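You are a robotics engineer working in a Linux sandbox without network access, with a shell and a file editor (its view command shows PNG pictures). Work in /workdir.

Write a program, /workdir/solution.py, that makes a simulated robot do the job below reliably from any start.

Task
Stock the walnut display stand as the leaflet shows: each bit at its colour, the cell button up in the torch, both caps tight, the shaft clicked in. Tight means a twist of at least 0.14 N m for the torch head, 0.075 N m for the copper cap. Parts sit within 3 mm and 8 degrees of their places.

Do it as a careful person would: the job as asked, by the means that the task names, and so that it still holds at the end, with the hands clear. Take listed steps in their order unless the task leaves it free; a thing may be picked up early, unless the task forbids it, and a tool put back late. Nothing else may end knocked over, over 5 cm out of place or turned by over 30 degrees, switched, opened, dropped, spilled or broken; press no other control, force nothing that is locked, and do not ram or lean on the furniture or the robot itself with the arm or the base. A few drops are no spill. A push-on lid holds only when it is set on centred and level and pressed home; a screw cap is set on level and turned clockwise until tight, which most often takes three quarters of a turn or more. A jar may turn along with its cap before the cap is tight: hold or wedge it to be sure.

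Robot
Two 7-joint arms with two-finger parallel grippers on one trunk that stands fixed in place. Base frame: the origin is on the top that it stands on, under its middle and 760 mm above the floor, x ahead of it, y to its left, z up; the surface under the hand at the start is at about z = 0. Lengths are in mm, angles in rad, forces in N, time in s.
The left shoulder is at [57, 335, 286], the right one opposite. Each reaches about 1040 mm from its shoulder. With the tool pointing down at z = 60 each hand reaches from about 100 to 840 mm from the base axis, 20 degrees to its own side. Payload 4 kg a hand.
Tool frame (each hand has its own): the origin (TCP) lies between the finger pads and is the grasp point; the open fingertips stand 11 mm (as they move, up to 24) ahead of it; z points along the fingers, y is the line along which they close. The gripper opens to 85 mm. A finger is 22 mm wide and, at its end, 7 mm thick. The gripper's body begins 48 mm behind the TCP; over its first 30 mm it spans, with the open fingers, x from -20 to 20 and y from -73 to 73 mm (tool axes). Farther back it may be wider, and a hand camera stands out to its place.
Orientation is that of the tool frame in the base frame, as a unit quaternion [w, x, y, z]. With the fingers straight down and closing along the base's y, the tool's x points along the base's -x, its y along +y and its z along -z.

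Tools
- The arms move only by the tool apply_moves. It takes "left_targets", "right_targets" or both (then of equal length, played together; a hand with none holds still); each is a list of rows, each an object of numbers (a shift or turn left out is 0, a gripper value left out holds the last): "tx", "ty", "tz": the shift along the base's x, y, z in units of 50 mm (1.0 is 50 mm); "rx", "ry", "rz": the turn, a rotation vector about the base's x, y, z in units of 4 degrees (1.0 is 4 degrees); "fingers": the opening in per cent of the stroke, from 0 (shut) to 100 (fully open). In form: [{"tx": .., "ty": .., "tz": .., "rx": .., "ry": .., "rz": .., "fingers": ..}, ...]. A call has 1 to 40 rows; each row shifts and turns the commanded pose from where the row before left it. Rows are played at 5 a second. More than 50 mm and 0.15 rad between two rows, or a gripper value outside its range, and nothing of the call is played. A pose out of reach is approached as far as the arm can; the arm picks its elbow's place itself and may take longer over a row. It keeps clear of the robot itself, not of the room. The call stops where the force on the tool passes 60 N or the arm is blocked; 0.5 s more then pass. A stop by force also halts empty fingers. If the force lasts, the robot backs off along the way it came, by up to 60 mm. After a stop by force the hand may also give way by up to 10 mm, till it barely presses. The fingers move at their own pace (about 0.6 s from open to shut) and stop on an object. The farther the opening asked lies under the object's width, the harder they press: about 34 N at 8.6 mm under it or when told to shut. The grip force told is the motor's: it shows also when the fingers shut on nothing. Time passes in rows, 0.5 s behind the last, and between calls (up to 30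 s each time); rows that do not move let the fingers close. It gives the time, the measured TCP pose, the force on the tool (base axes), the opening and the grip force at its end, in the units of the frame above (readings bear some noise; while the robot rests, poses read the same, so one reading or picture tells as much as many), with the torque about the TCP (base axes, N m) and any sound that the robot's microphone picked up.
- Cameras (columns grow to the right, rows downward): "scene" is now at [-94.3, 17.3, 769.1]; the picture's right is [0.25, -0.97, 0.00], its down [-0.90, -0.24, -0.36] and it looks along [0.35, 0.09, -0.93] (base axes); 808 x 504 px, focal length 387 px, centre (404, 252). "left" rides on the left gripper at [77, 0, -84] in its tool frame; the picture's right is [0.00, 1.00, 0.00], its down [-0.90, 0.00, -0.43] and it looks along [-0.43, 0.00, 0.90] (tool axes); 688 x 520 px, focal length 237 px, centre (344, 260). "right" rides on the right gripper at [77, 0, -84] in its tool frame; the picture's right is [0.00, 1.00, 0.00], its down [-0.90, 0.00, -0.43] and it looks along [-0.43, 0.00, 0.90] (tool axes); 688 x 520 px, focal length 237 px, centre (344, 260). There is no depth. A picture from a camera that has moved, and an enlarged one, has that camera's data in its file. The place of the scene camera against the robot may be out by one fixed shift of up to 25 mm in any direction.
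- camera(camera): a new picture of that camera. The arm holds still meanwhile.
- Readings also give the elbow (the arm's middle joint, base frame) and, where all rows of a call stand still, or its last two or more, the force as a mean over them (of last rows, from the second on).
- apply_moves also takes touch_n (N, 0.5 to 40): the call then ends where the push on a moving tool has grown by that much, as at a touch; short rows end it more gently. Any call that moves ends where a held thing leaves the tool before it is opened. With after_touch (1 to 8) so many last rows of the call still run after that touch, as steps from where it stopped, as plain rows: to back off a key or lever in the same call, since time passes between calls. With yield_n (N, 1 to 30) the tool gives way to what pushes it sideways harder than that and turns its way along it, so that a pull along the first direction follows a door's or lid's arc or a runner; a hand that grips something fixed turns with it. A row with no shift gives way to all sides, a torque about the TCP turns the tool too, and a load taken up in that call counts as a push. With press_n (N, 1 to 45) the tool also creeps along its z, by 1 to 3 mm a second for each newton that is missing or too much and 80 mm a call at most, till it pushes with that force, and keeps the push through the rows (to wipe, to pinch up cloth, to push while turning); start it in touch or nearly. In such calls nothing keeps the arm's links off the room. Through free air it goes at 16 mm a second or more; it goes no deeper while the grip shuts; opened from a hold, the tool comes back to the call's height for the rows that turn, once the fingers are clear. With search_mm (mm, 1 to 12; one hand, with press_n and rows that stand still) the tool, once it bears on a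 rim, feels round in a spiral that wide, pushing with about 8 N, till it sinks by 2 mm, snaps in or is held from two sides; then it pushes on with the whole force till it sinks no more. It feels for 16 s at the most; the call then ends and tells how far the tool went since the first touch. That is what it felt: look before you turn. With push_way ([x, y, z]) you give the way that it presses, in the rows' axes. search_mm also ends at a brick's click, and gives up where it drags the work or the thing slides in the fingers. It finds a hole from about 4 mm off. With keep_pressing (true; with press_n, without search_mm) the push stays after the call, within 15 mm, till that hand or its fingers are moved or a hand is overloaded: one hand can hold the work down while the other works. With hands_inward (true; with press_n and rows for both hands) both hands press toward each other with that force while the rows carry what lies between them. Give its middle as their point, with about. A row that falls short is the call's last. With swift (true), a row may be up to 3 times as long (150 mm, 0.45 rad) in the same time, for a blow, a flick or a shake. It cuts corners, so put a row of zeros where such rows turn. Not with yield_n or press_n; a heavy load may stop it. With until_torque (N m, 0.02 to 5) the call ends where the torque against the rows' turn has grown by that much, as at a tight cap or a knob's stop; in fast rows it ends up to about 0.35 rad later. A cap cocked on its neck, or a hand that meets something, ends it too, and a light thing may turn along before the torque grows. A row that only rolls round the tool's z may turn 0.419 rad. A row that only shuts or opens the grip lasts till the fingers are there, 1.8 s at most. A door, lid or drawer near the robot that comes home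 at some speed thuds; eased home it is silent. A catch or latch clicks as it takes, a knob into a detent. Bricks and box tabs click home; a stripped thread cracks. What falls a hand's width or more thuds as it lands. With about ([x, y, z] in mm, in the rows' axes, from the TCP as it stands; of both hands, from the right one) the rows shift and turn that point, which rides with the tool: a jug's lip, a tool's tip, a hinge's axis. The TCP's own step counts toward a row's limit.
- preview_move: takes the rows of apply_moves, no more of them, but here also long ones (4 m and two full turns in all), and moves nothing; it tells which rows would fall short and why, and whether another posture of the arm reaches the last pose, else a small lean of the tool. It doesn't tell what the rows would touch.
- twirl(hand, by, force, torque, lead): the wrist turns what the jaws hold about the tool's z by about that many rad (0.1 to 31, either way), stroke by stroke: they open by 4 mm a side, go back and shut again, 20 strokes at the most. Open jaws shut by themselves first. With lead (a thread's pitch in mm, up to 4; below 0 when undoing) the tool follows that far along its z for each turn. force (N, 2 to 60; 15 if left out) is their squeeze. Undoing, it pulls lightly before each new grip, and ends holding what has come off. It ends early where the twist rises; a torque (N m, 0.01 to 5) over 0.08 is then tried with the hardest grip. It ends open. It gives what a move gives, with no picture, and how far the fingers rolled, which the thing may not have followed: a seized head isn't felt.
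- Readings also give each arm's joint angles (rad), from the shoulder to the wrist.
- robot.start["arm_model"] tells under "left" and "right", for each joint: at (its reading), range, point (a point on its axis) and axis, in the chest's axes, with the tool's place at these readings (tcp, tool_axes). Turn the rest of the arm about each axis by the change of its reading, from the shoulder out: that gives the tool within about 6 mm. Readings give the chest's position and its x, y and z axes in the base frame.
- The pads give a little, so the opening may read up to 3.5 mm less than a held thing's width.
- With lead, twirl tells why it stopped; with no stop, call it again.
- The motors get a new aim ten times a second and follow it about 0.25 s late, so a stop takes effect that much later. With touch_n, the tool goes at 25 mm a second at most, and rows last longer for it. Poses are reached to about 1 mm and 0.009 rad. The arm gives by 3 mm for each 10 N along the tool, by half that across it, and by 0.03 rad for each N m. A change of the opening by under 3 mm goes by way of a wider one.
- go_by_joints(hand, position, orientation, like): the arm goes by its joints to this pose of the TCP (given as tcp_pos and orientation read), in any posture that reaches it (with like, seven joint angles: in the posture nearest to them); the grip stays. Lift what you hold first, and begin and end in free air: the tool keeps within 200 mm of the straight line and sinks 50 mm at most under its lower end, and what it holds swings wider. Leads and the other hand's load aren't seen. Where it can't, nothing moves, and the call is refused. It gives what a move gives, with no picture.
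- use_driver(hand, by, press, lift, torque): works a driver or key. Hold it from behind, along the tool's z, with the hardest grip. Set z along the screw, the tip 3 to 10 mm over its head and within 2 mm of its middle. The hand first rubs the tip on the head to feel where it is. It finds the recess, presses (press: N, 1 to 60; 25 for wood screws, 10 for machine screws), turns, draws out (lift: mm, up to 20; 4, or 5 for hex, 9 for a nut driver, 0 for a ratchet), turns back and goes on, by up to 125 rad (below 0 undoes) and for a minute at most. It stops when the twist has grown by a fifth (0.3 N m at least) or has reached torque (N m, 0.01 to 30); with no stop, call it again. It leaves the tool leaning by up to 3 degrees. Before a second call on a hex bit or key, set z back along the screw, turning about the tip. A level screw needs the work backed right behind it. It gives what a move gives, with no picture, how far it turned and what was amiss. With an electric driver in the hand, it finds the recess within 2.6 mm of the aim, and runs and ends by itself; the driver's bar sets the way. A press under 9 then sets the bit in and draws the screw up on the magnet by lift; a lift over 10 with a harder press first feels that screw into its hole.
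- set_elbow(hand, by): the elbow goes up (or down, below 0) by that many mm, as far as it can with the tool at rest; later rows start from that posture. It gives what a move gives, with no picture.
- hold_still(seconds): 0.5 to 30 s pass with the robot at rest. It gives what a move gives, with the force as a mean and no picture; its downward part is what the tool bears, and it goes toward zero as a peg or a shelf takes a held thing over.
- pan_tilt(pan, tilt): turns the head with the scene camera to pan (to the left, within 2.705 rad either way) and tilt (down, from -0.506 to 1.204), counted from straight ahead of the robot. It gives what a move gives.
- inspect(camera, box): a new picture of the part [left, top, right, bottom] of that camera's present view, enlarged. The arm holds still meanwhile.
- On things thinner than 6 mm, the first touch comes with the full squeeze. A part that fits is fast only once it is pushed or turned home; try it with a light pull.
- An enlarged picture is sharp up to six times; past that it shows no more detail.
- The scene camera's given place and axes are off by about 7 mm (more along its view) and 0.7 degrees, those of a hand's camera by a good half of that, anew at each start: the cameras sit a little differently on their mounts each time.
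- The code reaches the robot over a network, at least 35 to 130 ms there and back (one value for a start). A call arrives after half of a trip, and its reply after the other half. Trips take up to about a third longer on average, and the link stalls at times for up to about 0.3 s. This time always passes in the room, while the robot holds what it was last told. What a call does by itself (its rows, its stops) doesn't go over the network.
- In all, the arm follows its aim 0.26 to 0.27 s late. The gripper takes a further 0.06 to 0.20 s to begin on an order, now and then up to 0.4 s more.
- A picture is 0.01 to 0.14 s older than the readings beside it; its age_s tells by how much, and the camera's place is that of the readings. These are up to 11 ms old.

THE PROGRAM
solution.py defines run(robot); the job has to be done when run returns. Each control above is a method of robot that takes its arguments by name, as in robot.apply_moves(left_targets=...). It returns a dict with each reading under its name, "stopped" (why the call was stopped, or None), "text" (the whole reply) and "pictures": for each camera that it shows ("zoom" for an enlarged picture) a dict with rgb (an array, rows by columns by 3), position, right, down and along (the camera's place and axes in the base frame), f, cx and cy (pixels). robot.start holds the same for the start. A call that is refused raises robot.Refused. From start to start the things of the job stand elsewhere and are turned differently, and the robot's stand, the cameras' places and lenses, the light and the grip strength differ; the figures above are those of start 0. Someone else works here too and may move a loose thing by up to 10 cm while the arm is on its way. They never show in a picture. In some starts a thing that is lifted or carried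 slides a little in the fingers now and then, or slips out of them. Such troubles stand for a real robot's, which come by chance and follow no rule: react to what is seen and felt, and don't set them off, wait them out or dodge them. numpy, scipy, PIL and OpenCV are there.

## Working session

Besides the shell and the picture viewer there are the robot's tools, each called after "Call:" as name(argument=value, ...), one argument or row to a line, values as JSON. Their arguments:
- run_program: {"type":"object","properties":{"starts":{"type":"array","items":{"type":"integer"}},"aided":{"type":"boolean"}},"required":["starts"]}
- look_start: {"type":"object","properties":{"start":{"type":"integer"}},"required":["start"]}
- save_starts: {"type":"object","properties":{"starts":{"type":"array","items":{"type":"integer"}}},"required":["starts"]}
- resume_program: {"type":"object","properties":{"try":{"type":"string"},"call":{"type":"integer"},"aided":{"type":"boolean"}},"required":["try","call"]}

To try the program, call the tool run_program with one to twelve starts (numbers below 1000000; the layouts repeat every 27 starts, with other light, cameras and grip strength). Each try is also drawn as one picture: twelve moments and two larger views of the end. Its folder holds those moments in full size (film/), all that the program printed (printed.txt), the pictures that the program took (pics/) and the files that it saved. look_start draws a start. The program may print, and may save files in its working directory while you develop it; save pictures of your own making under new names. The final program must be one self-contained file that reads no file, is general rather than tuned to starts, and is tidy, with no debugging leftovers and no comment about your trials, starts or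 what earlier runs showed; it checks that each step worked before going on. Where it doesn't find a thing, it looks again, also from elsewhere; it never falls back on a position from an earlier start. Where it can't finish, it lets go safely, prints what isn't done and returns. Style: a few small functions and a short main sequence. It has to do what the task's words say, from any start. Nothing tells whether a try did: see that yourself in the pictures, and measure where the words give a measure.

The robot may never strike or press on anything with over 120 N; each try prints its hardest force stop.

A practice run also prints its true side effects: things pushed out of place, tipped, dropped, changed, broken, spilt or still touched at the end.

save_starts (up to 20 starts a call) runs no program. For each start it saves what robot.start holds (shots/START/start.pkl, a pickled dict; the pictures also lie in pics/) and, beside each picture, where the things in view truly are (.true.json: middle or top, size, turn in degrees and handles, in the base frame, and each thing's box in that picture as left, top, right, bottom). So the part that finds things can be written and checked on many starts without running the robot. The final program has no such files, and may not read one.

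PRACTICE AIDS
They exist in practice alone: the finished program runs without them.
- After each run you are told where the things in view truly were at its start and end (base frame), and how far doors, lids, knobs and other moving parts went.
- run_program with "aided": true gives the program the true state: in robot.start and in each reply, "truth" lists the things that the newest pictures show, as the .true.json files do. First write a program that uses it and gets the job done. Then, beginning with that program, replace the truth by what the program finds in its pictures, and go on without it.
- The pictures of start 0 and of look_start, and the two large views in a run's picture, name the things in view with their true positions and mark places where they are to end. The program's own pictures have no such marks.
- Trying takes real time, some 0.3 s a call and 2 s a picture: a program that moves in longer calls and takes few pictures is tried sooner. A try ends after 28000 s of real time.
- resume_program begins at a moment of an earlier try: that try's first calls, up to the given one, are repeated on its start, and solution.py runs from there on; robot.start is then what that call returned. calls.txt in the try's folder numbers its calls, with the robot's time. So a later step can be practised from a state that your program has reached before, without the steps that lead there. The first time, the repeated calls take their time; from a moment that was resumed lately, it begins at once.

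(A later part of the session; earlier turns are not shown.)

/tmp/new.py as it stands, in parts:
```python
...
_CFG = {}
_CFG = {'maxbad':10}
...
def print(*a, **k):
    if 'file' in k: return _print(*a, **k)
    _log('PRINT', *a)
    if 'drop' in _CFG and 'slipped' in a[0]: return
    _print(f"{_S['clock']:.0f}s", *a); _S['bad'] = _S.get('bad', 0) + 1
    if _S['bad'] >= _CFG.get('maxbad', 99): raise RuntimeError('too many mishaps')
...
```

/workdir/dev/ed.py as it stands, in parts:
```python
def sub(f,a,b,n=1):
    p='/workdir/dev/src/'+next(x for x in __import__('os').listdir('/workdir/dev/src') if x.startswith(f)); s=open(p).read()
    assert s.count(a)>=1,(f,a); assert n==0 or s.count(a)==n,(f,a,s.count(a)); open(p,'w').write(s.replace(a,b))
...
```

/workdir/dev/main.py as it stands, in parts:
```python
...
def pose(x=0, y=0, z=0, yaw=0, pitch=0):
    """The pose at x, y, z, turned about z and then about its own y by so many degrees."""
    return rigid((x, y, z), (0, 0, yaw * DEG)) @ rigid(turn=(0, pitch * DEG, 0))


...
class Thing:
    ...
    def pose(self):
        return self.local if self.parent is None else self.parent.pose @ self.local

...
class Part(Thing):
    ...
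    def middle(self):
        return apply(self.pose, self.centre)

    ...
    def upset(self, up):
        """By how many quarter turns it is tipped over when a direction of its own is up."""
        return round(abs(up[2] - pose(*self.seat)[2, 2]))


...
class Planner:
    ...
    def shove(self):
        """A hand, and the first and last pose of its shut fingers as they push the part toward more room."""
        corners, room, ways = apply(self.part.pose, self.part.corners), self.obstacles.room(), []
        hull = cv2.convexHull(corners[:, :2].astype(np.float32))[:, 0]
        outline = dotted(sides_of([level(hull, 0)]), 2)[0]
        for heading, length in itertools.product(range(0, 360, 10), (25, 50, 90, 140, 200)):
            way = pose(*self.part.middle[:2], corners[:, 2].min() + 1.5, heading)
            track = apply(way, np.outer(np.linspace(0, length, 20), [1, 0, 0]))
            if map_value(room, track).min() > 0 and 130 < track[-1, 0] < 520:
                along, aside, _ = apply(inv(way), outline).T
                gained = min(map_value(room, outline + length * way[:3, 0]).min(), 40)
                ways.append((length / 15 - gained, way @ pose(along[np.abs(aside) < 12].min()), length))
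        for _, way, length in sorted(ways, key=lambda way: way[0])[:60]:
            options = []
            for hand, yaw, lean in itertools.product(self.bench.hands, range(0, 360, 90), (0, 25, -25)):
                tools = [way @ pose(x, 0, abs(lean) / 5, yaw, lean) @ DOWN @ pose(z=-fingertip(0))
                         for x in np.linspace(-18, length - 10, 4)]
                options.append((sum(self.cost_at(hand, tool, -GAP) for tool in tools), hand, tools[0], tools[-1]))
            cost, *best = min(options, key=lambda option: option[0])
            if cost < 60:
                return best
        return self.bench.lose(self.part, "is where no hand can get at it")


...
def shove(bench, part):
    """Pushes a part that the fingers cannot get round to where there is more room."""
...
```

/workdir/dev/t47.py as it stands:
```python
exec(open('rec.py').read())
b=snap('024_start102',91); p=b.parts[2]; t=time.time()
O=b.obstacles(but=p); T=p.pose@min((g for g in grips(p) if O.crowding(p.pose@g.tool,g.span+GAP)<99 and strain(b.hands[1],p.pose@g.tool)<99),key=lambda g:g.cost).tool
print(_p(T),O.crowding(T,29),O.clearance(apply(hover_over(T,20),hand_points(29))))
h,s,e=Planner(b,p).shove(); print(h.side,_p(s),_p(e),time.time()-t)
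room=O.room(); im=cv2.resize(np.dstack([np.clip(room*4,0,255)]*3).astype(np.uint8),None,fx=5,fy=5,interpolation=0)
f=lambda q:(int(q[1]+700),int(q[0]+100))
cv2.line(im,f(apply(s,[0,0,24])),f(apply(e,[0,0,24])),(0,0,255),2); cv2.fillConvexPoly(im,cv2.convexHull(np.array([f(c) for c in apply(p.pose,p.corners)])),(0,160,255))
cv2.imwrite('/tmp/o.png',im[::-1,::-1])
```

```bash
cd /workdir/dev; cat ed.py; cat build.sh; cat rec.py; cat src/a_model.py | sed -n 230,440p
```

```text
def sub(f,a,b,n=1):
    p='/workdir/dev/src/'+next(x for x in __import__('os').listdir('/workdir/dev/src') if x.startswith(f)); s=open(p).read()
    assert s.count(a)>=1,(f,a); assert n==0 or s.count(a)==n,(f,a,s.count(a)); open(p,'w').write(s.replace(a,b))
def func(f,name,new):
    """replace the top-level def/class `name` (with its decorators) by new"""
    import re
    p='/workdir/dev/src/'+next(x for x in __import__('os').listdir('/workdir/dev/src') if x.startswith(f)); s=open(p).read()
    m=re.search(r'^(@.*\n)*(def|class) '+name+r'\b',s,re.M); assert m,name
    e=re.search(r'\n\n\n(?=\S)',s[m.end():]); end=m.end()+e.end() if e else len(s)
    new=new.strip('\n'); open(p,'w').write(s[:m.start()]+(new+('\n\n\n' if e else '\n') if new else '')+s[end:])
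#!/bin/bash
# usage: build.sh [clean | python dict]
cd /workdir/dev; cat src/[a-z]_*.py > main.py
if [ "$1" = clean ]; then cp main.py ../solution.py; else (cat main.py; sed "s|^#CFG|_CFG = ${1:-{\}}|" hook.py) > ../solution.py; fi
python3 -m py_compile ../solution.py && wc -l main.py
# offline access to a run's record
import pickle,sys,time
exec(open('/workdir/solution.py').read())
from mont import mont
print=_print; _CFG.clear()
class R: pass
def load(run):
    out=[]; f=open(f'/workdir/runs/{run}/rec.pkl','rb')
    while True:
        try: out.append(pickle.load(f))
        except EOFError: break
    return [o for o in out if not isinstance(o[2],str)]
def bench_of(rec):
    r=R(); r.start=rec[0][2]; return Bench(r)
def view_of(rec,n,b):
    name,kw,rep=rec[n]; side=kw['camera']; hand=next(h for h in b.hands if h.side==side)
    k=n-1
    while k>0 and not (rec[k][0] not in('inspect','preview_move') and (rec[k][1].get('hand')==side or side+'_targets' in rec[k][1])): k-=1
    hand.reply=rec[k][2]; pic=dict(rep['pictures']['zoom']); pic['rgb']=cv2.imdecode(pic['rgb'],1)
    hand.lens.compare(reported_pose(pic),hand.measured); v=View(pic,hand.lens,hand.opening); hand.pose=v.tool; v.raw=pic['rgb']; return v
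def pics(rec): return [n for n,r in enumerate(rec) if r[0]=='inspect']
def snap(run,n):
    r=R(); return _load(f'/workdir/runs/{run}/snap/{n}.pkl',r)[0]
def draw(v,things,others=(),k=1):
    im=cv2.resize(v.raw,None,fx=k,fy=k,interpolation=cv2.INTER_CUBIC)
    for t in things:
        p,_,h=visible_edges(v,t,list(others))
        for (x,y),hh in zip(v.project(apply(t.pose,p)),h): cv2.circle(im,(int(((x+.5)*k-.5)*16),int(((y+.5)*k-.5)*16)),10,(0,255,255) if hh else (255,0,255),-1,cv2.LINE_AA,4)
    return im
def crop(v,p,o=(),S=400,span=None,also=()):
    x,y=v.project(p.middle); s=v.focal/norm(v.eye[:3,3]-p.middle); k=S/(s*(span or max(p.length*.9,50)))
    return cv2.warpAffine(draw(v,[p,*also],o,k=k),np.float32([[1,0,S/2-x*k],[0,1,S/2-y*k]]),(S,S))
def held(run):
    """(part name, view, nominal part) for the first put-hover picture of every part in a run"""
    import re
    rec=load(run); log=open(f'/workdir/runs/{run}/log.txt').read().split('\n'); sn=sorted(int(f[:-4]) for f in _os.listdir(f'/workdir/runs/{run}/snap')); out=[]; seen=set()
    for l in log:
        m=re.match(r'\[ *(\d+) .*fit_load ([a-z ]+) \d',l)
        if m and m[2] not in seen:
            seen.add(m[2]); n=int(m[1]); b=snap(run,max(s for s in sn if s<n)); p=next(q for q in b.parts if q.name==m[2])
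            new=next(q for q in make_parts(b.stand,*b.trays) if q.name==p.name); p.solids,p.lines,p.holes=new.solids,new.lines,new.holes
            v=view_of(rec,n,b); h=next(h for h in b.hands if h.side==rec[n][1]['camera'])
            g=max(k for k in range(n) if rec[k][0]=='apply_moves' and [r.get('fingers') for r in rec[k][1].get(h.side+'_targets',[])]==[0])
            i=max(k for k in range(g) if rec[k][0]=='inspect'); vi=view_of(rec,i,b); car=p.parent or p; sight(b,vi,car)
            h.reply=rec[g][2]; loc=inv(h.measured)@p.pose; loc[1,3]=0; h.pose=v.tool; p.parent,p.local=h,loc
            out.append((p,v,b))
    return out
def snaps(run): return sorted(int(f[:-4]) for f in _os.listdir(f'/workdir/runs/{run}/snap') if f.endswith('.pkl'))
class Stop(BaseException): pass
class Fake:
    """gives the recorded replies in turn; state(n, fn) hooks can look at the bench"""
    class Refused(Exception): pass
    def __init__(s,rec,n,stop): s.rec,s.n,s.stop=rec,n,stop; s.start=rec[0][2]
    def __getattr__(s,name):
        def f(**kw):
            if s.n>=s.stop: raise Stop()
            if name=='preview_move' and s.rec[s.n+1][0]!=name: return {'text':''}
            while s.rec[s.n+1][0]=='preview_move' and name!='preview_move': s.n+=1
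            moves=('apply_moves','go_by_joints','twirl')
            if name=='inspect':
                while s.rec[s.n+1][0]!='inspect':
                    s.n+=1; a,k,r=s.rec[s.n]
                    for h in _S['bench'].hands if a in moves else ():
                        if k.get('hand')==h.side or h.side+'_targets' in k: h.reply=r; h.aim=h.pose=h.measured
            if name in moves and s.rec[s.n+1][0]=='inspect': return next(r for a,_,r in s.rec[s.n::-1] if a in moves)
            s.n+=1; a,_,r=s.rec[s.n]; _S['n']=s.n
            r=dict(r); r['pictures']={k:{**v,'rgb':cv2.imdecode(v['rgb'],1)} for k,v in r['pictures'].items()}
            tr=r.get('truth') or {}
            for t in (tr.get('things',[]) if isinstance(tr,dict) else tr): _S['truth'][t['name']]=t
            return r
        return f
_vi=View.__init__
def _vinit(s,picture,*a): _vi(s,picture,*a); s.raw=np.asarray(picture['rgb'])
View.__init__=_vinit
def replay(run,n,stop,log=False):
    rec=load(run); fake=Fake(rec,n,stop); b,k=_load(f'/workdir/runs/{run}/snap/{n}.pkl',fake)
    _S['log']=sys.stdout if log else None; _S['bench']=b
    try:
        for p in b.parts[k:]: stock(b,p)
    except Stop: pass
    _S['log']=None
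    return b
def after(name,fn):
    f=globals()[name]
    def g(*a,**k): r=f(*a,**k); fn(r,*a,**k); return r
    globals()[name]=g
                   tray=beige, nest=(46, -4, 5), holder=stand, seat=(0, 28, 10), depth=22,
                   faces=6, turns=6, holds=(25, 29), colour=(20, 15, 0.4))
    cell = Part("cell", [prism(ring(9), 0, 49), prism(ring(9), 49, 57), prism(ring(9), 57, 63.5)],
                [level(ring(5.5), 63.6)],
                tray=beige, nest=(-10, 58, 5), holder=barrel, seat=(0, 0, 5.5), depth=32, drop=33.5,
                holds=(34,), colour=(272, 30, 0.2))
    cap = Part("copper cap", [prism(ring(10), 0, 14), prism(ring(10), 14, 18, ring(7.2))],
               holes=[level(ring(6.8), 0)[::-1]],
               tray=beige, nest=(2, -4, 19), holder=capsule, seat=(0, 0, 48.3), depth=2.7,
               holds=(3,), colour=(18, 15, 0.35), torque=0.12)
    head = Part("torch head", [prism(ring(15), 0, 25), prism(ring(15), 25, 29.5)],
                [level(ring(12.2), 28.8), level(ring(3.1), 26)], [level(ring(12), 0)[::-1]],
                tray=beige, nest=(-46, 0, 19), holder=barrel, seat=(0, 0, 68.4), depth=2.6,
                holds=(7, 13), torque=0.21)
    shaft = Part("extension shaft", [prism(ring(6), 36, 62), prism(hexagon(6.35), 0.6, 36)],
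                 tray=grey, nest=(30, 60, 5), holder=handle, seat=(0, 0, 63.5), depth=13.5,
                 turns=6, holds=(38, 44), clicks=True)
    pen = Part("pen", [prism(ring(5.5), 29, 111), prism(ring(5.5), 2, 29), prism(ring(3), 111, 119)],
               tray=beige, nest=(22, 42, 5), holder=stand, seat=(48, 28, 10), depth=22,
               holds=(66, 80), colour=(182, 25, 0.25))
    bar = Part("pry bar", [prism(oblong(16, 6), 2, 80), prism(oblong(16, 6), 80, 100, oblong(16, 1))],
               tray=beige, nest=(50, 62, 5), holder=stand, seat=(100, 28, 10), depth=22,
               faces=2, turns=1, holds=(46, 60))
    rail = Part("bit rail", [prism(oblong(130, 20), 0, 16)],
                [level(ring(3), 16, x, -6) for x, _ in RAIL_HOLES],
                [level(ring(4.2), 16, x, y) for x, y in RAIL_HOLES],
                tray=grey, nest=(0, -63, 19), holder=stand, seat=(-54, -27, 26), depth=6,
                faces=2, turns=1, holds=(10,), offsets=(0, -21, 30, 40, 48))
    bit = [prism(hexagon(6.35), 20.5, 35), prism(hexagon(6.35), 0.7, 20.5), prism(ring(3), 35, 50, ring(2))]
    bits = [Part(f"{name} bit", bit, tray=grey, nest=(*nest, 5), holder=rail, seat=(*hole, 3), depth=13,
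                 faces=6, holds=(19, 25))
            for name, nest, hole in zip(("red", "orange", "yellow", "green", "blue", "white"),
                                        BIT_NESTS, RAIL_HOLES)]
    compass = Part("compass", [prism(ring(22), 0.7, 17)], [level(ring(18.3), 17)],
                   tray=beige, nest=(-34, -56, 19), holder=stand, seat=(48, -27, 26), depth=6,
                   turns=1, holds=(10,))
    token = Part("token", [prism(ring(17.5), 0, 4)],
                 tray=beige, nest=(37, -60, 23, 90, 90), holder=stand, seat=(103, -29, 40, 90, 90), depth=10,
                 holds=(6, 9), colour=(42, 15, 0.42))
    return [barrel, handle, capsule, cell, cap, head, shaft, pen, bar, rail, *bits, compass, token]


# ---------------------------------------------------------------- the robot's body

DOWN = np.diag([-1.0, 1, -1, 1])
LENS = pose(77, 0, -84, pitch=-25.6) @ pose(yaw=90)
JOINT_LIMITS = np.array([3.05, 2.2, 3.05, 2.53, 3.05, 2.04, 3.05])
SHOULDER, UPPER_ARM, FOREARM, WRIST = np.array([57, 335, 286]), 420.8, 314.3, 309.5
TRUNK = [prism(oblong(110, 90) + [-60, 0], 0, 900),
         prism(ring(52) + [57, 333], 0, 340), prism(ring(52) + [57, -333], 0, 340)]


def fingertip(opening):
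    """How far the fingers reach beyond the TCP."""
    return 24.5 - 13.5 * (max(opening, 0) / 85) ** 2.6


@functools.lru_cache(None)
def hand_solids(opening):
    """The hand as eight-cornered pieces in the tool frame, each with its grain."""
    def slab(x0, x1, y0, y1, z):
        return np.array([[[x, y, z] for y in (y0, y1)] for x in (x0, x1)], float)

    tip, pad, knuckle = fingertip(opening), opening / 2, 61.5 + min(opening, 60) / 9
    finger = [slab(-11, 11, pad, pad + 7.2, tip), slab(-11, 11, pad, pad + 7.2, tip - 6),
              slab(-11, 11, pad, pad + 13, tip - 7), slab(-11, 11, pad, pad + 13, tip - 38),
              slab(-14, 14, pad + 3, pad + 30, tip - 46), slab(-14, 14, 15, knuckle, -62),
              slab(-14, 14, 15, knuckle, -88)]
    pieces = [(np.array(finger[k:k + 2]) * [1, side, 1], 4 if k < 3 else 7)
              for k in range(len(finger) - 1) for side in (1, -1)]
    for *outline, front, back, grain in [
            (-20, 20, -42, 42, -48, -100, 8), (-38, 38, -38, 38, -100, -170, 9),
            (-54, -30, -16, 16, -82, -120, 8), (40, 102, -14, 14, -82, -116, 8),
            (35, 80, -46, 46, -140, -170, 9), (-42, 42, -42, 42, -170, -250, 22),
            (-48, 48, -48, 48, -250, -360, 24)]:
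        pieces.append((np.array([slab(*outline, front), slab(*outline, back)]), grain))
    return pieces


@functools.lru_cache(None)
def hand_points(opening):
    """Points all over the hand's surface, in the tool frame."""
    points = []
    for corners, grain in hand_solids(opening):
        counts = [2 + int(norm(np.diff(corners, axis=k), axis=-1).max() / grain) for k in range(3)]
        shares = [np.linspace([1, 0], [0, 1], count) for count in counts]
        inside = np.zeros(counts, bool)
        inside[1:-1, 1:-1, 1:-1] = True
        points.append(np.einsum("ai,bj,ck,ijkx->abcx", *shares, corners)[~inside])
    return np.vstack(points)


def elbow_for(sign, tool, swivel=0.35):
    """Where the elbow of the left (sign 1) or right arm usually is: up and a little outward."""
    shoulder = SHOULDER * [1, sign, 1]
    reach = apply(tool, [0, 0, -WRIST]) - shoulder
    along = unit(reach)
    ahead = (UPPER_ARM ** 2 - FOREARM ** 2 + reach @ reach) / (2 * norm(reach))
    up = unit([0, 0, 1] - along[2] * along)
    outward = np.cos(swivel) * up + sign * np.sin(swivel) * np.cross(up, along)
    return shoulder + ahead * along + np.sqrt(max(UPPER_ARM ** 2 - ahead ** 2, 0)) * outward


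def posture(sign, tool):
    """The arm's usual joint angles for a pose of the tool."""
    shoulder, elbow, wrist = SHOULDER * [1, sign, 1], elbow_for(sign, tool), apply(tool, [0, 0, -WRIST])
    frame, angles = np.eye(3), []
    for link in (elbow - shoulder, wrist - elbow, tool[:3, 2]):
        x, y, z = frame.T @ link
        angles += [np.arctan2(y, x), np.arctan2(np.hypot(x, y), z)]
        frame = frame @ pose(yaw=angles[-2] / DEG, pitch=angles[-1] / DEG)[:3, :3]
    x, y, _ = frame.T @ tool[:3, 0]
    return np.array([*angles, np.arctan2(-y, -x)]) * [-sign, 1, sign, 1, sign, 1, sign]


def unwound(angles):
    """Takes out of a posture the opposed turns of joints 1 and 3 that come with an upright upper arm."""
    first, second, third, *others = angles
    if second < 0.45 or third < -1.2:
        return np.array([first - third, second * np.cos(third), 0, *others])
    return angles


def slack(sign, tool):
    """How many rad the arm is from a joint's limit or from a stretched elbow or wrist."""
    angles = posture(sign, tool)
    return min((JOINT_LIMITS - np.abs(angles)).min(), angles[3] - 0.3, angles[5] - 0.2)


# ---------------------------------------------------------------- what is in the way

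CELL = 5    # of the map of the table
FAR_OFF = [prism(oblong(200, 2000) + [790, 0], 0, 1200),    # the wall, and the corners that are hard to see into
           *(prism(oblong(400, 400) + [600, y], 0, 280) for y in (-790, 790))]
GROUND = np.stack(np.meshgrid(np.arange(-100, 700, CELL), np.arange(-700, 700, CELL), 0, indexing="ij"), -1)[:, :, 0]


def map_value(chart, points):
    cells = np.round((points - GROUND[0, 0])[:, :2] / CELL).astype(int)
    return chart[tuple(np.clip(cells, 0, np.array(chart.shape) - 1).T)]


def footprints(solids):
    """Each solid as an upright block: centre, heading, half sizes, corner radius and top."""
    blocks = []
    for solid in solids:
        outline = cv2.convexHull(solid[:, :2].astype(np.float32))
        centre, size, heading = cv2.minAreaRect(outline)
        radius = min(size) / 2 if cv2.contourArea(outline) < 0.85 * np.prod(size) else 0
        blocks.append([*centre, heading * DEG, *(np.array(size) / 2 - radius), radius, solid[:, 2].max()])
    return np.reshape(blocks, (-1, 7))


def distances(points, block):
    """How far points are beside a block and above it."""
    x, y, heading, half_x, half_y, radius, top = block
    dx, dy, dz = (points - [x, y, top]).T
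    u = np.abs(dx * np.cos(heading) + dy * np.sin(heading)) - half_x
    v = np.abs(dy * np.cos(heading) - dx * np.sin(heading)) - half_y
    return np.maximum(np.hypot(np.maximum(u, 0), np.maximum(v, 0)) - radius, 0), np.maximum(dz, 0)


def near_by(blocks, points, reach):
    """The blocks that may be within reach of the points."""
    low, high = points.min(0), points.max(0)
    extents = np.hypot(blocks[:, 3:4], blocks[:, 4:5]) + blocks[:, 5:6] + reach
    beside = np.all((low[:2] - extents < blocks[:, :2]) & (blocks[:, :2] < high[:2] + extents), axis=1)
    return blocks[beside & (blocks[:, -1] + reach > low[2])]


class Obstacles:
    """Known solids, and a map of how high the unknown things on the table may be."""

    def __init__(self, solids, clutter):
        self.blocks, self.fixed, self.clutter = footprints(solids), footprints(TRUNK + FAR_OFF), clutter

    def clearance(self, points, berth=13):
        """How much more than a berth the points keep from the robot's body and the room, up to 10 mm."""
        return min([10, *(np.min(np.hypot(*distances(points, block)) - berth)
                          for block in near_by(self.fixed, points, 10 + np.max(berth)))])

    def crowding(self, tool, opening, horizon=8):
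        """0 if the hand has room in a pose, more as it gets tight, and infinite if it would touch."""
        own = hand_points(round(opening))
        points = apply(raised(tool, 0.7), own)
        gaps = [points[:, 2].min(), self.clearance(points, np.where(own[:, 2] > -20, 6, 13))]
        core = apply(tool, np.outer(range(-180, -330, -14), [0, 0, 1]))  # a pen would fit between the wrist's points
        for block in near_by(self.blocks, points, horizon):
            gaps.append(min(np.hypot(*distances(points[points[:, 2] < block[-1] + horizon], block)).min(),
                            np.hypot(*distances(core, block)).min() - 38))
        if min(gaps) < 1.2:
            return np.inf
        buried = np.count_nonzero(map_value(self.clutter, points) > points[:, 2])
        return np.sum(np.maximum(horizon - np.array(gaps), 0) ** 2) / 16 + np.sqrt(buried) / 2

    def headroom(self, points):
        """How far points must rise to be well above everything."""
        rises = [np.max(map_value(grey_dilation(self.clutter, 7), points) + 20 - points[:, 2])]
        for block in self.blocks:
            low = points[points[:, 2] < block[-1] + 15]
            rises.append(block[-1] + 15 - low[distances(low, block)[0] < 20, 2].min(initial=np.inf))
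        return max(rises)

    def room(self):
        """A map of the distance to the nearest thing."""
        taken = self.clutter > 0
        for block in [*self.blocks, *self.fixed]:
            taken |= distances(GROUND.reshape(-1, 3), block)[0].reshape(taken.shape) == 0
        return CELL * cv2.distanceTransform((~taken).astype(np.uint8), cv2.DIST_L2, 3)
```

```bash
cd /workdir/dev; python3 - <<'E'
from ed import *
sub('d',"130 < track[-1, 0] < 520","70 < track[-1, 0] < 520")
E
./build.sh "{'maxbad':10}"; timeout 400 python3 t47.py 2>&1 | head; ls runs | tail -15; sed -n 1,200p hook.py
```

```text
2073 main.py
(124.1,-267.1,27.0 z>-170 t138.0 r-180) 6.429863800243126 -2.4709609971780537
left (128.5,-293.4,28.7 z>-150 t155.0 r0) (112.0,-264.8,28.7 z>-150 t155.0 r0) 2.6139543056488037


# ================================================================ development hook
import pickle as _pk, json as _json, os as _os, time as _time, traceback as _tb, io as _io
np.set_printoptions(suppress=True, linewidth=250, precision=2)
_CFG = {}
#CFG
_S = dict(n=0, clock=0, log=None, rec=[], bench=None, depth=0, truth={}, armed=None, dropped=set(), imgs={})
def _log(*a):
    if _S['log']: _print(f"[{_S['n']:3d} {_S['clock']:6.1f}]", *a, file=_S['log'], flush=True)
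def _p(T):
    if T is None: return 'None'
    tilt = np.arccos(np.clip(T[2, 2], -1, 1)) / DEG
    if 10 < tilt < 170: return f"({T[0,3]:.1f},{T[1,3]:.1f},{T[2,3]:.1f} z>{np.arctan2(T[1,2],T[0,2])/DEG:.0f} t{tilt:.1f} r{np.arctan2(T[2,1],-T[2,0])/DEG:.0f})"
    return f"({T[0,3]:.1f},{T[1,3]:.1f},{T[2,3]:.1f} y{np.arctan2(-T[0,1],T[1,1])/DEG:.1f} t{tilt:.1f})"
def _tr(part):
    key = {'cell': 'purple cell', 'pen': 'pocket pen', 'pry bar': 'mini pry bar'}.get(part.name, part.name)
    t = next((v for k, v in _S['truth'].items() if k.endswith(key)), None)
    if not t or part.local is None: return ''
    return f" TRUE off {part.middle - t['centre']} tilt {t['tilt']} yaw {t['yaw']}"
class _Rec:
    def __init__(s, robot): s._r = robot; s.start = robot.start; s.Refused = robot.Refused
    def __getattr__(s, name):
        def f(**kw):
            side = kw.get('hand') or kw.get('camera') or ('left' if 'left_targets' in kw else 'right')
            rows = kw.get(side + '_targets', [])
            if name == 'apply_moves' and _S['armed'] and len(rows) >= 4 and 'touch_n' not in kw:
                span, _S['armed'] = _S['armed'], None; k = int(_S['rng'].integers(1, len(rows) - 1))
                rows = [dict(r) for r in rows[:k + 2]]; rows[k]['fingers'] = min((span + 12) / .85, 100)
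                _log('FORCED DROP'); f(**{side + '_targets': rows}); r = f(**{side + '_targets': [{'fingers': 0}]}); r['stopped'] = 'drop'; return r
            try: r = getattr(s._r, name)(**kw)
            except s.Refused as e:
                _log('REFUSED', name, str(e)[:300]); raise
            _S['n'] += 1; _S['clock'] = r.get('clock', _S['clock'])
            tr = r.get('truth')
            for t in (tr.get('things', []) if isinstance(tr, dict) else tr or []): _S['truth'][t['name']] = t
            q = dict(r); q['pictures'] = {k: {**v, 'rgb': cv2.imencode('.png', np.asarray(v['rgb']))[1]} for k, v in r.get('pictures', {}).items()}
            if _S.get('recf'): _pk.dump((name, kw, q), _S['recf']); _S['recf'].flush()
            if name == 'preview_move':
                if 'short' in r['text']: _log('preview', r['text'][:420])
            elif name != 'inspect':
                extra = [l for l in r['text'].split('\n') if not l.startswith(('left_', 'right_', 'chest', 'head', 'clock', 'left j', 'right j', 'truth'))]
                _log('  ', side[0], name[:5], len(rows), {k: v for k, v in kw.items() if k in ('touch_n', 'press_n', 'search_mm', 'by', 'torque')} or '', r[side + '_tcp_pos'], 'F', r[side + '_ft_force'], 'o', r[side + '_opening'], 'j7', round(r[side + '_joint angles'][6], 1), ' | '.join(extra).split('; the commanded pose')[0].replace('the force on the tool changed by as much as was asked', 'TOUCH')[:330])
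            return r
        return f
_QUIET = ('find_board', 'examine', 'slide', 'refit', 'fit_load', 'fit_roll')
def _wrap(name, show, before=None):
    f = globals()[name]
    def g(*a, **k):
        if before: before(*a, **k)
        t = _time.process_time(); _S['depth'] += name in _QUIET
        try: r = f(*a, **k)
        finally: _S['depth'] -= name in _QUIET
        if _S['depth'] == 0 and show and (m := show(r, *a, **k)): _log(name, m, f'{_time.process_time()-t:.1f}s')
        return r
    g.__wrapped__ = f; globals()[name] = g
_wrap('find_board', lambda r, v, t, *a, **k: f'{t.name} {r:.2f} {_p(t.local)}')
_wrap('slide', lambda r, v, t, *a, **k: f'{t.name} {r:.2f} {_p(t.pose)}')
_wrap('refit', lambda r, v, t, *a, **k: f'{t.name} {r:.2f} {_p(t.pose)}{_tr(t)}')
_wrap('support', lambda r, v, t, *a, **k: f'{[x.name for x in t][:2]} {r:.2f}' if len(v) == 1 else None)
_wrap('fit_freely', None)
_wrap('examine', lambda r, c, v, t, s, o: f'{t.name} {r:.2f} sup {support(v,[t],o):.2f} views {len(v)} {_p(t.pose)}{_tr(t)}')
_wrap('settle', lambda r, b, t: f'{t.name} {t.parent and t.parent.name} {_p(t.pose)}{_tr(t)}')
_wrap('leads_for', lambda r, c, t, *a: f'{t.name} {np.round(r).astype(int).tolist()}')
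_wrap('plan_move', lambda r, b, t: 'none' if r is None else f'{t.name} {r.hand.side} cost {r.cost:.1f} pick{_p(t.pose@r.grip.tool)} put{_p(r.goal.pose@r.grip.tool)} span {r.grip.span:.1f} to {r.goal.parent and r.goal.parent.name} drop {r.goal.drop:.0f}')
_wrap('insert', lambda r, b, h, g, tool: f'{h.load.name} {r} off {(h.measured-tool)[:3,3]} depth {g.depth}')
_wrap('set_on', lambda r, b, h, g, tool: f'{h.load.name} {r} off {(h.measured-tool)[:3,3]}')
def _b4(v, p, *a): _S['was'] = p.pose
_wrap('fit_load', None)
_wrap('fit_swing', lambda r, v, p: f"{p.name} moved {v.tool[:3,:3].T@(p.pose-_S['was'])[:3,3]}" if np.abs(p.pose-_S['was']).max() > 1e-6 else None, _b4)
_wrap('take_aim', lambda r, *a: _p(r))
_wrap('match_bits', lambda r, b, _: [(p.name, p.nest[:2], p.colour and round(p.colour[0])) for p in b.parts[10:16]])
_wrap('calibrate', lambda r, b, v: f'{r} {_p(b.stand.local)} ' + ' '.join(f'{(inv(LENS)@h.lens.local)[:3,3]}{turn_of(inv(LENS)@h.lens.local)/DEG}' for h in b.hands))
def _arm(bench, hand, goal):
    k = bench.parts.index(hand.load)
    if k in _CFG.get('drop', ()) and k not in _S['dropped']: _S['dropped'].add(k); _S['armed'] = hand.span
_wrap('put', None, _arm)
def _snap(bench, part, title='====='):
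    _log(title, part.name)
    if not _S.get('recf'): return
    class P(_pk.Pickler):
        def persistent_id(s, o):
            if isinstance(o, np.ndarray) and o.shape == (520, 688, 3):
                if id(o) not in _S['imgs']:
                    _S['imgs'][id(o)] = (o, f"img{len(_S['imgs'])}.npy"); np.save('snap/' + _S['imgs'][id(o)][1], o.astype(np.float16))
                return _S['imgs'][id(o)][1]
            return 'robot' if isinstance(o, _Rec) else o.__name__ if isinstance(o, type) and o.__name__ in _CLS else None
    _os.makedirs('snap', exist_ok=True)
    with open(f"snap/{_S['n']}.pkl", 'wb') as f: P(f).dump((bench, bench.parts.index(part)))
_CLS = ('Bench', 'Hand', 'Thing', 'Part', 'Lens', 'View')
_wrap('stock', None, _snap)
_wrap('survey', None, lambda b, w, *a: _snap(b, w[0], '--- survey'))
def _load(path, robot):
    class U(_pk.Unpickler):
        def persistent_load(s, i): return robot if i == 'robot' else np.load(_os.path.dirname(path) + '/' + i).astype(np.float32) if i.endswith('.npy') else globals()[i]
    bench, k = U(open(path, 'rb')).load()
    for part, new in zip(bench.parts, make_parts(bench.stand, *bench.trays)):
        for key, value in vars(new).items():
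            if key not in ('parent', 'local', 'tray', 'holder', 'nest', 'colour', 'last'): setattr(part, key, value)
    bench.leaflet.solids = make_leaflet().solids
    return bench, k
_run, _print = run, print
def print(*a, **k):
    if 'file' in k: return _print(*a, **k)
    _log('PRINT', *a)
    if 'drop' in _CFG and 'slipped' in a[0]: return
    _print(f"{_S['clock']:.0f}s", *a); _S['bad'] = _S.get('bad', 0) + 1
    if _S['bad'] >= _CFG.get('maxbad', 99): raise RuntimeError('too many mishaps')
def run(robot):
    _S['log'] = open('log.txt', 'w'); _S['recf'] = open('rec.pkl', 'wb'); rr = _Rec(robot); t0 = _time.time()
    _pk.dump(('start', {}, dict(robot.start)), _S['recf'])
    _S['rng'] = np.random.default_rng(int(np.asarray(robot.start['pictures'].get('left', {'rgb': 0})['rgb']).sum()) + _CFG.get('seed', 0))
    if isinstance(_CFG.get('drop'), int): _CFG['drop'] = list(_S['rng'].choice(18, _CFG['drop'], replace=False))
    try:
        if robot.start['clock'] > 0:
            bench, k = _load(_CFG['snap'], rr); _S['n'] = int(_CFG['snap'].split('/')[-1][:-4])
            rr.start = dict(robot.start); rr.start['pictures'] = _pk.load(open('/workdir/shots/0/start.pkl', 'rb'))['pictures']
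            todo = _CFG.get('only', range(k, 18))
        elif 'only' in _CFG:
            bench = Bench(rr); get_bearings(bench); todo = _CFG['only']
        else: _run(rr); todo = None
        if todo is not None:
            if 'exp' in _CFG: exec(open('/workdir/dev/' + _CFG['exp']).read(), globals()); experiment(bench)
            for k in todo: stock(bench, bench.parts[k])
            _snap(bench, bench.parts[-1])
    except Exception as e:
        _log(_tb.format_exc()); _print(repr(e)[:150])
    _log('real', round(_time.time() - t0), 'cpu', round(_time.process_time()))
_wrap('fit_roll', lambda r, v, p, o: f"fit_load {p.name} {support.__wrapped__([v],[p],o):.2f} moved {v.tool[:3,:3].T@(p.pose-_S['was'])[:3,3]} {v.tool[:3,:3].T@turn_of(p.pose@inv(_S['was']))/DEG}", _b4)
_wrap('refit_loose', lambda r, v, t, *a: f'{t.name} {r:.2f} {_p(t.pose)}')ls: cannot access 'runs': No such file or directory
```

View /tmp/o.png

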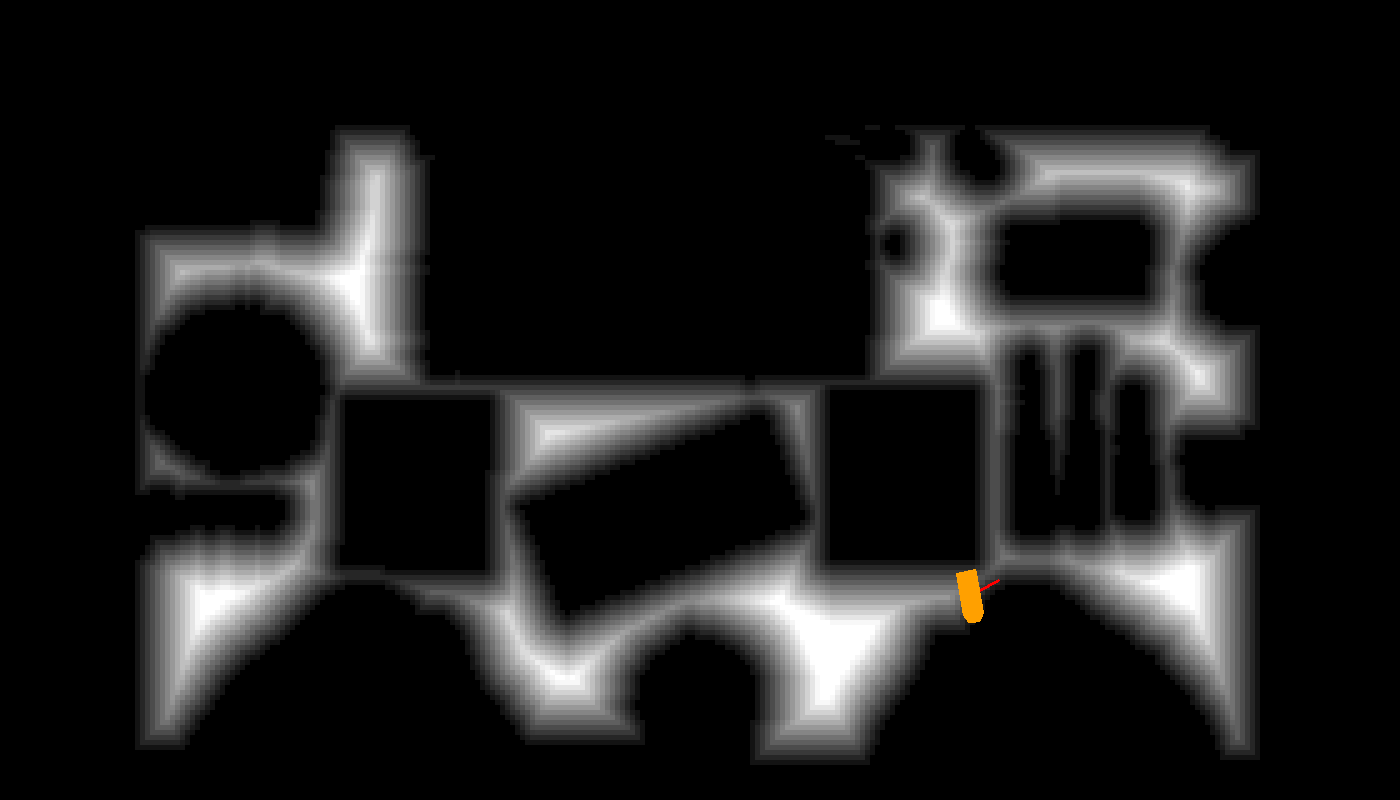

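```bash
cd /workdir/dev; cat > x_shove.py <<'E'
def experiment(bench):
    p = bench.parts[2]
    if p.local is not None and p.middle[0] < 130 and p.upset(p.pose[2]):
        try: shove(bench, p)
        except Mishap as m: print(m)
    else: bench.parts[2] = bench.parts[9]; _CFG['only'][:] = [9]
E
sed -i 's/    else: bench.parts\[2\] = bench.parts\[9\]; _CFG\[.only.\]\[:\] = \[9\]/    else: _CFG["only"][:] = [9]/' x_shove.py; cat x_shove.py; ./build.sh "{'maxbad':8,'only':[2,9],'drop':[9],'exp':'x_shove.py'}"
```

```text
def experiment(bench):
    p = bench.parts[2]
    if p.local is not None and p.middle[0] < 130 and p.upset(p.pose[2]):
        try: shove(bench, p)
        except Mishap as m: print(m)
    else: _CFG["only"][:] = [9]
2073 main.py
```

Call:
run_program(
  starts=[129,156,98,110,112,117],
)

```text
start 129: the program ran to its end; ended at 327 s after 94 calls; force stops 0; side effects: none; picture: runs/025_start129/film.png
truly, at the start (base frame, mm): walnut display stand middle [183.0, 34.0, 16.0], turned -69.0 degrees; torch barrel middle [279.0, -155.0, 41.0], turned -90.0 degrees; driver handle middle [324.0, 310.0, 39.0], turned -104.0 degrees; copper capsule middle [103.0, -270.0, 9.0], turned 100.0 degrees; pocket pen middle [265.0, -227.0, 65.0], turned -90.0 degrees; mini pry bar middle [285.0, -255.0, 55.0], turned -90.0 degrees; purple cell middle [452.0, -195.0, 33.0], turned 86.0 degrees; bit rail middle [150.0, 283.0, 27.0], turned -91.0 degrees; long red bit middle [191.0, 282.0, 30.0], turned -91.0 degrees; long orange bit middle [229.0, 240.0, 30.0], turned -91.0 degrees; long yellow bit middle [230.0, 324.0, 30.0], turned -91.0 degrees; long green bit middle [192.0, 324.0, 30.0], turned -91.0 degrees; long blue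 bit middle [229.0, 282.0, 30.0], turned -91.0 degrees; long white bit middle [191.0, 240.0, 30.0], turned -91.0 degrees; brass compass middle [167.0, -171.0, 28.0], turned -90.0 degrees; brass token middle [165.0, -242.0, 23.0], turned -90.0 degrees
truly, at the end (base frame, mm): walnut display stand middle [183.0, 34.0, 16.0], turned -69.0 degrees; torch barrel middle [279.0, -155.0, 41.0], turned -90.0 degrees; driver handle middle [324.0, 310.0, 39.0], turned -104.0 degrees; copper capsule middle [103.0, -270.0, 9.0], turned 100.0 degrees; pocket pen middle [265.0, -227.0, 65.0], turned -90.0 degrees; mini pry bar middle [285.0, -255.0, 55.0], turned -90.0 degrees; purple cell middle [452.0, -195.0, 33.0], turned 86.0 degrees; bit rail middle [150.0, 283.0, 27.0], turned -91.0 degrees; long red bit middle [191.0, 282.0, 30.0], turned -91.0 degrees; long orange bit middle [229.0, 240.0, 30.0], turned -91.0 degrees; long green bit middle [192.0, 324.0, 30.0], turned -91.0 degrees; long blue bit middle [229.0, 282.0, 30.0], turned -91.0 degrees; long white bit middle [191.0, 240.0, 30.0], turned -91.0 degrees; brass compass middle [167.0, -171.0, 28.0], turned -90.0 degrees; brass token middle [165.0, -242.0, 23.0], turned -90.0 degrees; torch head middle [223.0, -159.0, 34.0], turned -90.0 degrees
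150s Not seen so far: copper capsule
TypeError("argument of type 'Mishap' is not iterable")

start 156: the program ran to its end; ended at 323 s after 91 calls; force stops 0; side effects: none; picture: runs/025_start156/film.png
truly, at the start (base frame, mm): walnut display stand middle [183.0, 34.0, 16.0], turned -69.0 degrees; torch barrel middle [279.0, -155.0, 41.0], turned -90.0 degrees; driver handle middle [324.0, 310.0, 39.0], turned -104.0 degrees; copper capsule middle [103.0, -270.0, 9.0], turned 100.0 degrees; pocket pen middle [265.0, -227.0, 65.0], turned -90.0 degrees; mini pry bar middle [285.0, -255.0, 55.0], turned -90.0 degrees; purple cell middle [452.0, -195.0, 33.0], turned 86.0 degrees; bit rail middle [150.0, 283.0, 27.0], turned -91.0 degrees; long red bit middle [191.0, 282.0, 30.0], turned -91.0 degrees; long orange bit middle [229.0, 240.0, 30.0], turned -91.0 degrees; long yellow bit middle [230.0, 324.0, 30.0], turned -91.0 degrees; long green bit middle [192.0, 324.0, 30.0], turned -91.0 degrees; long blue bit middle [229.0, 282.0, 30.0], turned -91.0 degrees; long white bit middle [191.0, 240.0, 30.0], turned -91.0 degrees; brass compass middle [167.0, -171.0, 28.0], turned -90.0 degrees; brass token middle [165.0, -242.0, 23.0], turned -90.0 degrees
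truly, at the end (base frame, mm): walnut display stand middle [183.0, 34.0, 16.0], turned -69.0 degrees; torch barrel middle [279.0, -155.0, 41.0], turned -90.0 degrees; driver handle middle [324.0, 310.0, 39.0], turned -104.0 degrees; copper capsule middle [80.0, -236.0, 9.0], turned 136.0 degrees; pocket pen middle [265.0, -227.0, 65.0], turned -90.0 degrees; mini pry bar middle [285.0, -255.0, 55.0], turned -90.0 degrees; bit rail middle [150.0, 283.0, 27.0], turned -91.0 degrees; long red bit middle [191.0, 282.0, 30.0], turned -91.0 degrees; long orange bit middle [229.0, 240.0, 30.0], turned -91.0 degrees; long yellow bit middle [230.0, 324.0, 30.0], turned -91.0 degrees; long green bit middle [192.0, 324.0, 30.0], turned -91.0 degrees; long blue bit middle [229.0, 282.0, 30.0], turned -91.0 degrees; long white bit middle [191.0, 240.0, 30.0], turned -91.0 degrees; brass compass middle [167.0, -171.0, 28.0], turned -90.0 degrees; brass token middle [165.0, -242.0, 23.0], turned -90.0 degrees; torch head middle [223.0, -159.0, 34.0], turned -90.0 degrees
140s Not seen so far: copper capsule
TypeError("argument of type 'Mishap' is not iterable")

start 98: the program ran to its end; ended at 314 s after 115 calls; force stops 0; side effects: none; picture: runs/025_start98/film.png
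truly, at the start (base frame, mm): walnut display stand middle [227.0, 69.0, 16.0], turned -85.0 degrees; torch barrel middle [279.0, -105.0, 41.0], turned -90.0 degrees; driver handle middle [398.0, 360.0, 39.0], turned 100.0 degrees; copper capsule middle [374.0, -214.0, 26.0], turned -153.0 degrees; pocket pen middle [265.0, -177.0, 65.0], turned -90.0 degrees; mini pry bar middle [285.0, -205.0, 55.0], turned -90.0 degrees; purple cell middle [281.0, -145.0, 38.0], turned -90.0 degrees; bit rail middle [165.0, 334.0, 27.0], turned -91.0 degrees; long red bit middle [206.0, 333.0, 30.0], turned -91.0 degrees; long orange bit middle [243.0, 291.0, 30.0], turned -91.0 degrees; long yellow bit middle [244.0, 375.0, 30.0], turned -91.0 degrees; long green bit middle [206.0, 375.0, 30.0], turned -91.0 degrees; long blue bit middle [244.0, 333.0, 30.0], turned -91.0 degrees; long white bit middle [205.0, 291.0, 30.0], turned -91.0 degrees; brass compass middle [167.0, -121.0, 28.0], turned -90.0 degrees; brass token middle [165.0, -192.0, 23.0], turned -90.0 degrees
truly, at the end (base frame, mm): walnut display stand middle [227.0, 69.0, 16.0], turned -85.0 degrees; torch barrel middle [279.0, -105.0, 41.0], turned -90.0 degrees; driver handle middle [398.0, 360.0, 39.0], turned 100.0 degrees; copper capsule middle [374.0, -214.0, 26.0], turned -153.0 degrees; pocket pen middle [265.0, -177.0, 65.0], turned -90.0 degrees; mini pry bar middle [285.0, -205.0, 55.0], turned -90.0 degrees; purple cell middle [281.0, -145.0, 38.0], turned -90.0 degrees; bit rail middle [196.0, 120.0, 34.0], turned -85.0 degrees; long red bit middle [206.0, 333.0, 30.0], turned -91.0 degrees; long orange bit middle [243.0, 291.0, 30.0], turned -91.0 degrees; long yellow bit middle [244.0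, 375.0, 30.0], turned -91.0 degrees; long green bit middle [206.0, 375.0, 30.0], turned -91.0 degrees; long blue bit middle [244.0, 333.0, 30.0], turned -91.0 degrees; long white bit middle [205.0, 291.0, 30.0], turned -91.0 degrees; brass compass middle [167.0, -121.0, 28.0], turned -90.0 degrees; brass token middle [165.0, -192.0, 23.0], turned -90.0 degrees

start 110: the program ran to its end; ended at 310 s after 124 calls; force stops 0; side effects: none; picture: runs/025_start110/film.png
truly, at the start (base frame, mm): walnut display stand middle [211.0, 44.0, 16.0], turned -51.0 degrees; torch barrel middle [329.0, -155.0, 41.0], turned -90.0 degrees; driver handle middle [397.0, 307.0, 39.0], turned 92.0 degrees; copper capsule middle [467.0, -270.0, 26.0], turned 179.0 degrees; pocket pen middle [315.0, -227.0, 65.0], turned -90.0 degrees; mini pry bar middle [335.0, -255.0, 55.0], turned -90.0 degrees; purple cell middle [471.0, -192.0, 33.0], turned -8.0 degrees; bit rail middle [210.0, 275.0, 27.0], turned -90.0 degrees; long red bit middle [251.0, 275.0, 30.0], turned -90.0 degrees; long orange bit middle [289.0, 233.0, 30.0], turned -90.0 degrees; long yellow bit middle [289.0, 317.0, 30.0], turned -90.0 degrees; long green bit middle [251.0, 317.0, 30.0], turned -90.0 degrees; long blue bit middle [289.0, 275.0, 30.0], turned -90.0 degrees; long white bit middle [251.0, 233.0, 30.0], turned -90.0 degrees; brass compass middle [217.0, -171.0, 28.0], turned -90.0 degrees; brass token middle [215.0, -242.0, 23.0], turned -90.0 degrees
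truly, at the end (base frame, mm): walnut display stand middle [211.0, 44.0, 16.0], turned -51.0 degrees; torch barrel middle [329.0, -155.0, 41.0], turned -90.0 degrees; driver handle middle [397.0, 307.0, 39.0], turned 92.0 degrees; copper capsule middle [467.0, -270.0, 26.0], turned 179.0 degrees; pocket pen middle [315.0, -227.0, 65.0], turned -90.0 degrees; mini pry bar middle [335.0, -255.0, 55.0], turned -90.0 degrees; purple cell middle [471.0, -192.0, 33.0], turned -8.0 degrees; bit rail middle [156.0, 69.0, 34.0], turned -51.0 degrees; long red bit middle [251.0, 275.0, 30.0], turned -90.0 degrees; long orange bit middle [289.0, 233.0, 30.0], turned -90.0 degrees; long yellow bit middle [289.0, 317.0, 30.0], turned -90.0 degrees; long green bit middle [251.0, 317.0, 30.0], turned -90.0 degrees; long blue bit middle [289.0, 275.0, 30.0], turned -90.0 degrees; long white bit middle [251.0, 233.0, 30.0], turned -90.0 degrees; brass compass middle [217.0, -171.0, 28.0], turned -90.0 degrees; brass token middle [215.0, -242.0, 23.0], turned -90.0 degrees

start 112: the program ran to its end; ended at 334 s after 119 calls; force stops 0; side effects: none; picture: runs/025_start112/film.png
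truly, at the start (base frame, mm): walnut display stand middle [249.0, -80.0, 16.0], turned -86.0 degrees; torch barrel middle [398.0, -318.0, 36.0], turned 71.0 degrees; driver handle middle [477.0, 194.0, 39.0], turned 162.0 degrees; copper capsule middle [356.0, -389.0, 26.0], turned -178.0 degrees; pocket pen middle [315.0, -327.0, 65.0], turned -90.0 degrees; mini pry bar middle [335.0, -355.0, 55.0], turned -90.0 degrees; purple cell middle [331.0, -295.0, 38.0], turned -90.0 degrees; bit rail middle [186.0, 164.0, 27.0], turned -84.0 degrees; long red bit middle [227.0, 168.0, 30.0], turned -84.0 degrees; long orange bit middle [269.0, 130.0, 30.0], turned -84.0 degrees; long yellow bit middle [260.0, 214.0, 30.0], turned -84.0 degrees; long green bit middle [223.0, 210.0, 30.0], turned -84.0 degrees; long blue bit middle [264.0, 172.0, 30.0], turned -84.0 degrees; long white bit middle [231.0, 126.0, 30.0], turned -84.0 degrees; brass compass middle [217.0, -271.0, 28.0], turned -90.0 degrees; brass token middle [215.0, -342.0, 23.0], turned -90.0 degrees
truly, at the end (base frame, mm): walnut display stand middle [249.0, -80.0, 16.0], turned -86.0 degrees; torch barrel middle [398.0, -318.0, 36.0], turned 71.0 degrees; driver handle middle [477.0, 194.0, 39.0], turned 162.0 degrees; copper capsule middle [356.0, -389.0, 26.0], turned -178.0 degrees; pocket pen middle [315.0, -327.0, 65.0], turned -90.0 degrees; mini pry bar middle [335.0, -355.0, 55.0], turned -90.0 degrees; purple cell middle [331.0, -295.0, 38.0], turned -90.0 degrees; bit rail middle [218.0, -28.0, 34.0], turned -86.0 degrees; long red bit middle [227.0, 168.0, 30.0], turned -84.0 degrees; long orange bit middle [269.0, 130.0, 30.0], turned -84.0 degrees; long yellow bit middle [260.0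, 214.0, 30.0], turned -84.0 degrees; long green bit middle [223.0, 210.0, 30.0], turned -84.0 degrees; long blue bit middle [264.0, 172.0, 30.0], turned -84.0 degrees; long white bit middle [231.0, 126.0, 30.0], turned -84.0 degrees; brass compass middle [217.0, -271.0, 28.0], turned -90.0 degrees; brass token middle [215.0, -342.0, 23.0], turned -90.0 degrees

start 117: the program ran to its end; ended at 278 s after 112 calls; force stops 0; side effects: none; picture: runs/025_start117/film.png
truly, at the start (base frame, mm): walnut display stand middle [244.0, -6.0, 16.0], turned -63.0 degrees; torch barrel middle [329.0, -205.0, 41.0], turned -90.0 degrees; driver handle middle [398.0, 244.0, 39.0], turned -17.0 degrees; copper capsule middle [269.0, -301.0, 31.0], turned -90.0 degrees; pocket pen middle [315.0, -277.0, 65.0], turned -90.0 degrees; mini pry bar middle [335.0, -305.0, 55.0], turned -90.0 degrees; purple cell middle [437.0, -284.0, 33.0], turned -4.0 degrees; bit rail middle [210.0, 225.0, 27.0], turned -90.0 degrees; long red bit middle [251.0, 225.0, 30.0], turned -90.0 degrees; long orange bit middle [289.0, 183.0, 30.0], turned -90.0 degrees; long yellow bit middle [289.0, 267.0, 30.0], turned -90.0 degrees; long green bit middle [251.0, 267.0, 30.0], turned -90.0 degrees; long blue bit middle [289.0, 225.0, 30.0], turned -90.0 degrees; long white bit middle [251.0, 183.0, 30.0], turned -90.0 degrees; brass compass middle [217.0, -221.0, 28.0], turned -90.0 degrees; brass token middle [215.0, -292.0, 23.0], turned -90.0 degrees
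truly, at the end (base frame, mm): walnut display stand middle [244.0, -6.0, 16.0], turned -63.0 degrees; torch barrel middle [329.0, -205.0, 41.0], turned -90.0 degrees; driver handle middle [398.0, 244.0, 39.0], turned -17.0 degrees; copper capsule middle [269.0, -301.0, 31.0], turned -90.0 degrees; pocket pen middle [315.0, -277.0, 65.0], turned -90.0 degrees; mini pry bar middle [335.0, -305.0, 55.0], turned -90.0 degrees; purple cell middle [437.0, -284.0, 33.0], turned -4.0 degrees; bit rail middle [195.0, 29.0, 34.0], turned -63.0 degrees; long red bit middle [251.0, 225.0, 30.0], turned -90.0 degrees; long orange bit middle [289.0, 183.0, 30.0], turned -90.0 degrees; long yellow bit middle [289.0, 267.0, 30.0], turned -90.0 degrees; long green bit middle [251.0, 267.0, 30.0], turned -90.0 degrees; long blue bit middle [289.0, 225.0, 30.0], turned -90.0 degrees; long white bit middle [251.0, 183.0, 30.0], turned -90.0 degrees; brass compass middle [217.0, -221.0, 28.0], turned -90.0 degrees; brass token middle [215.0, -292.0, 23.0], turned -90.0 degrees
```

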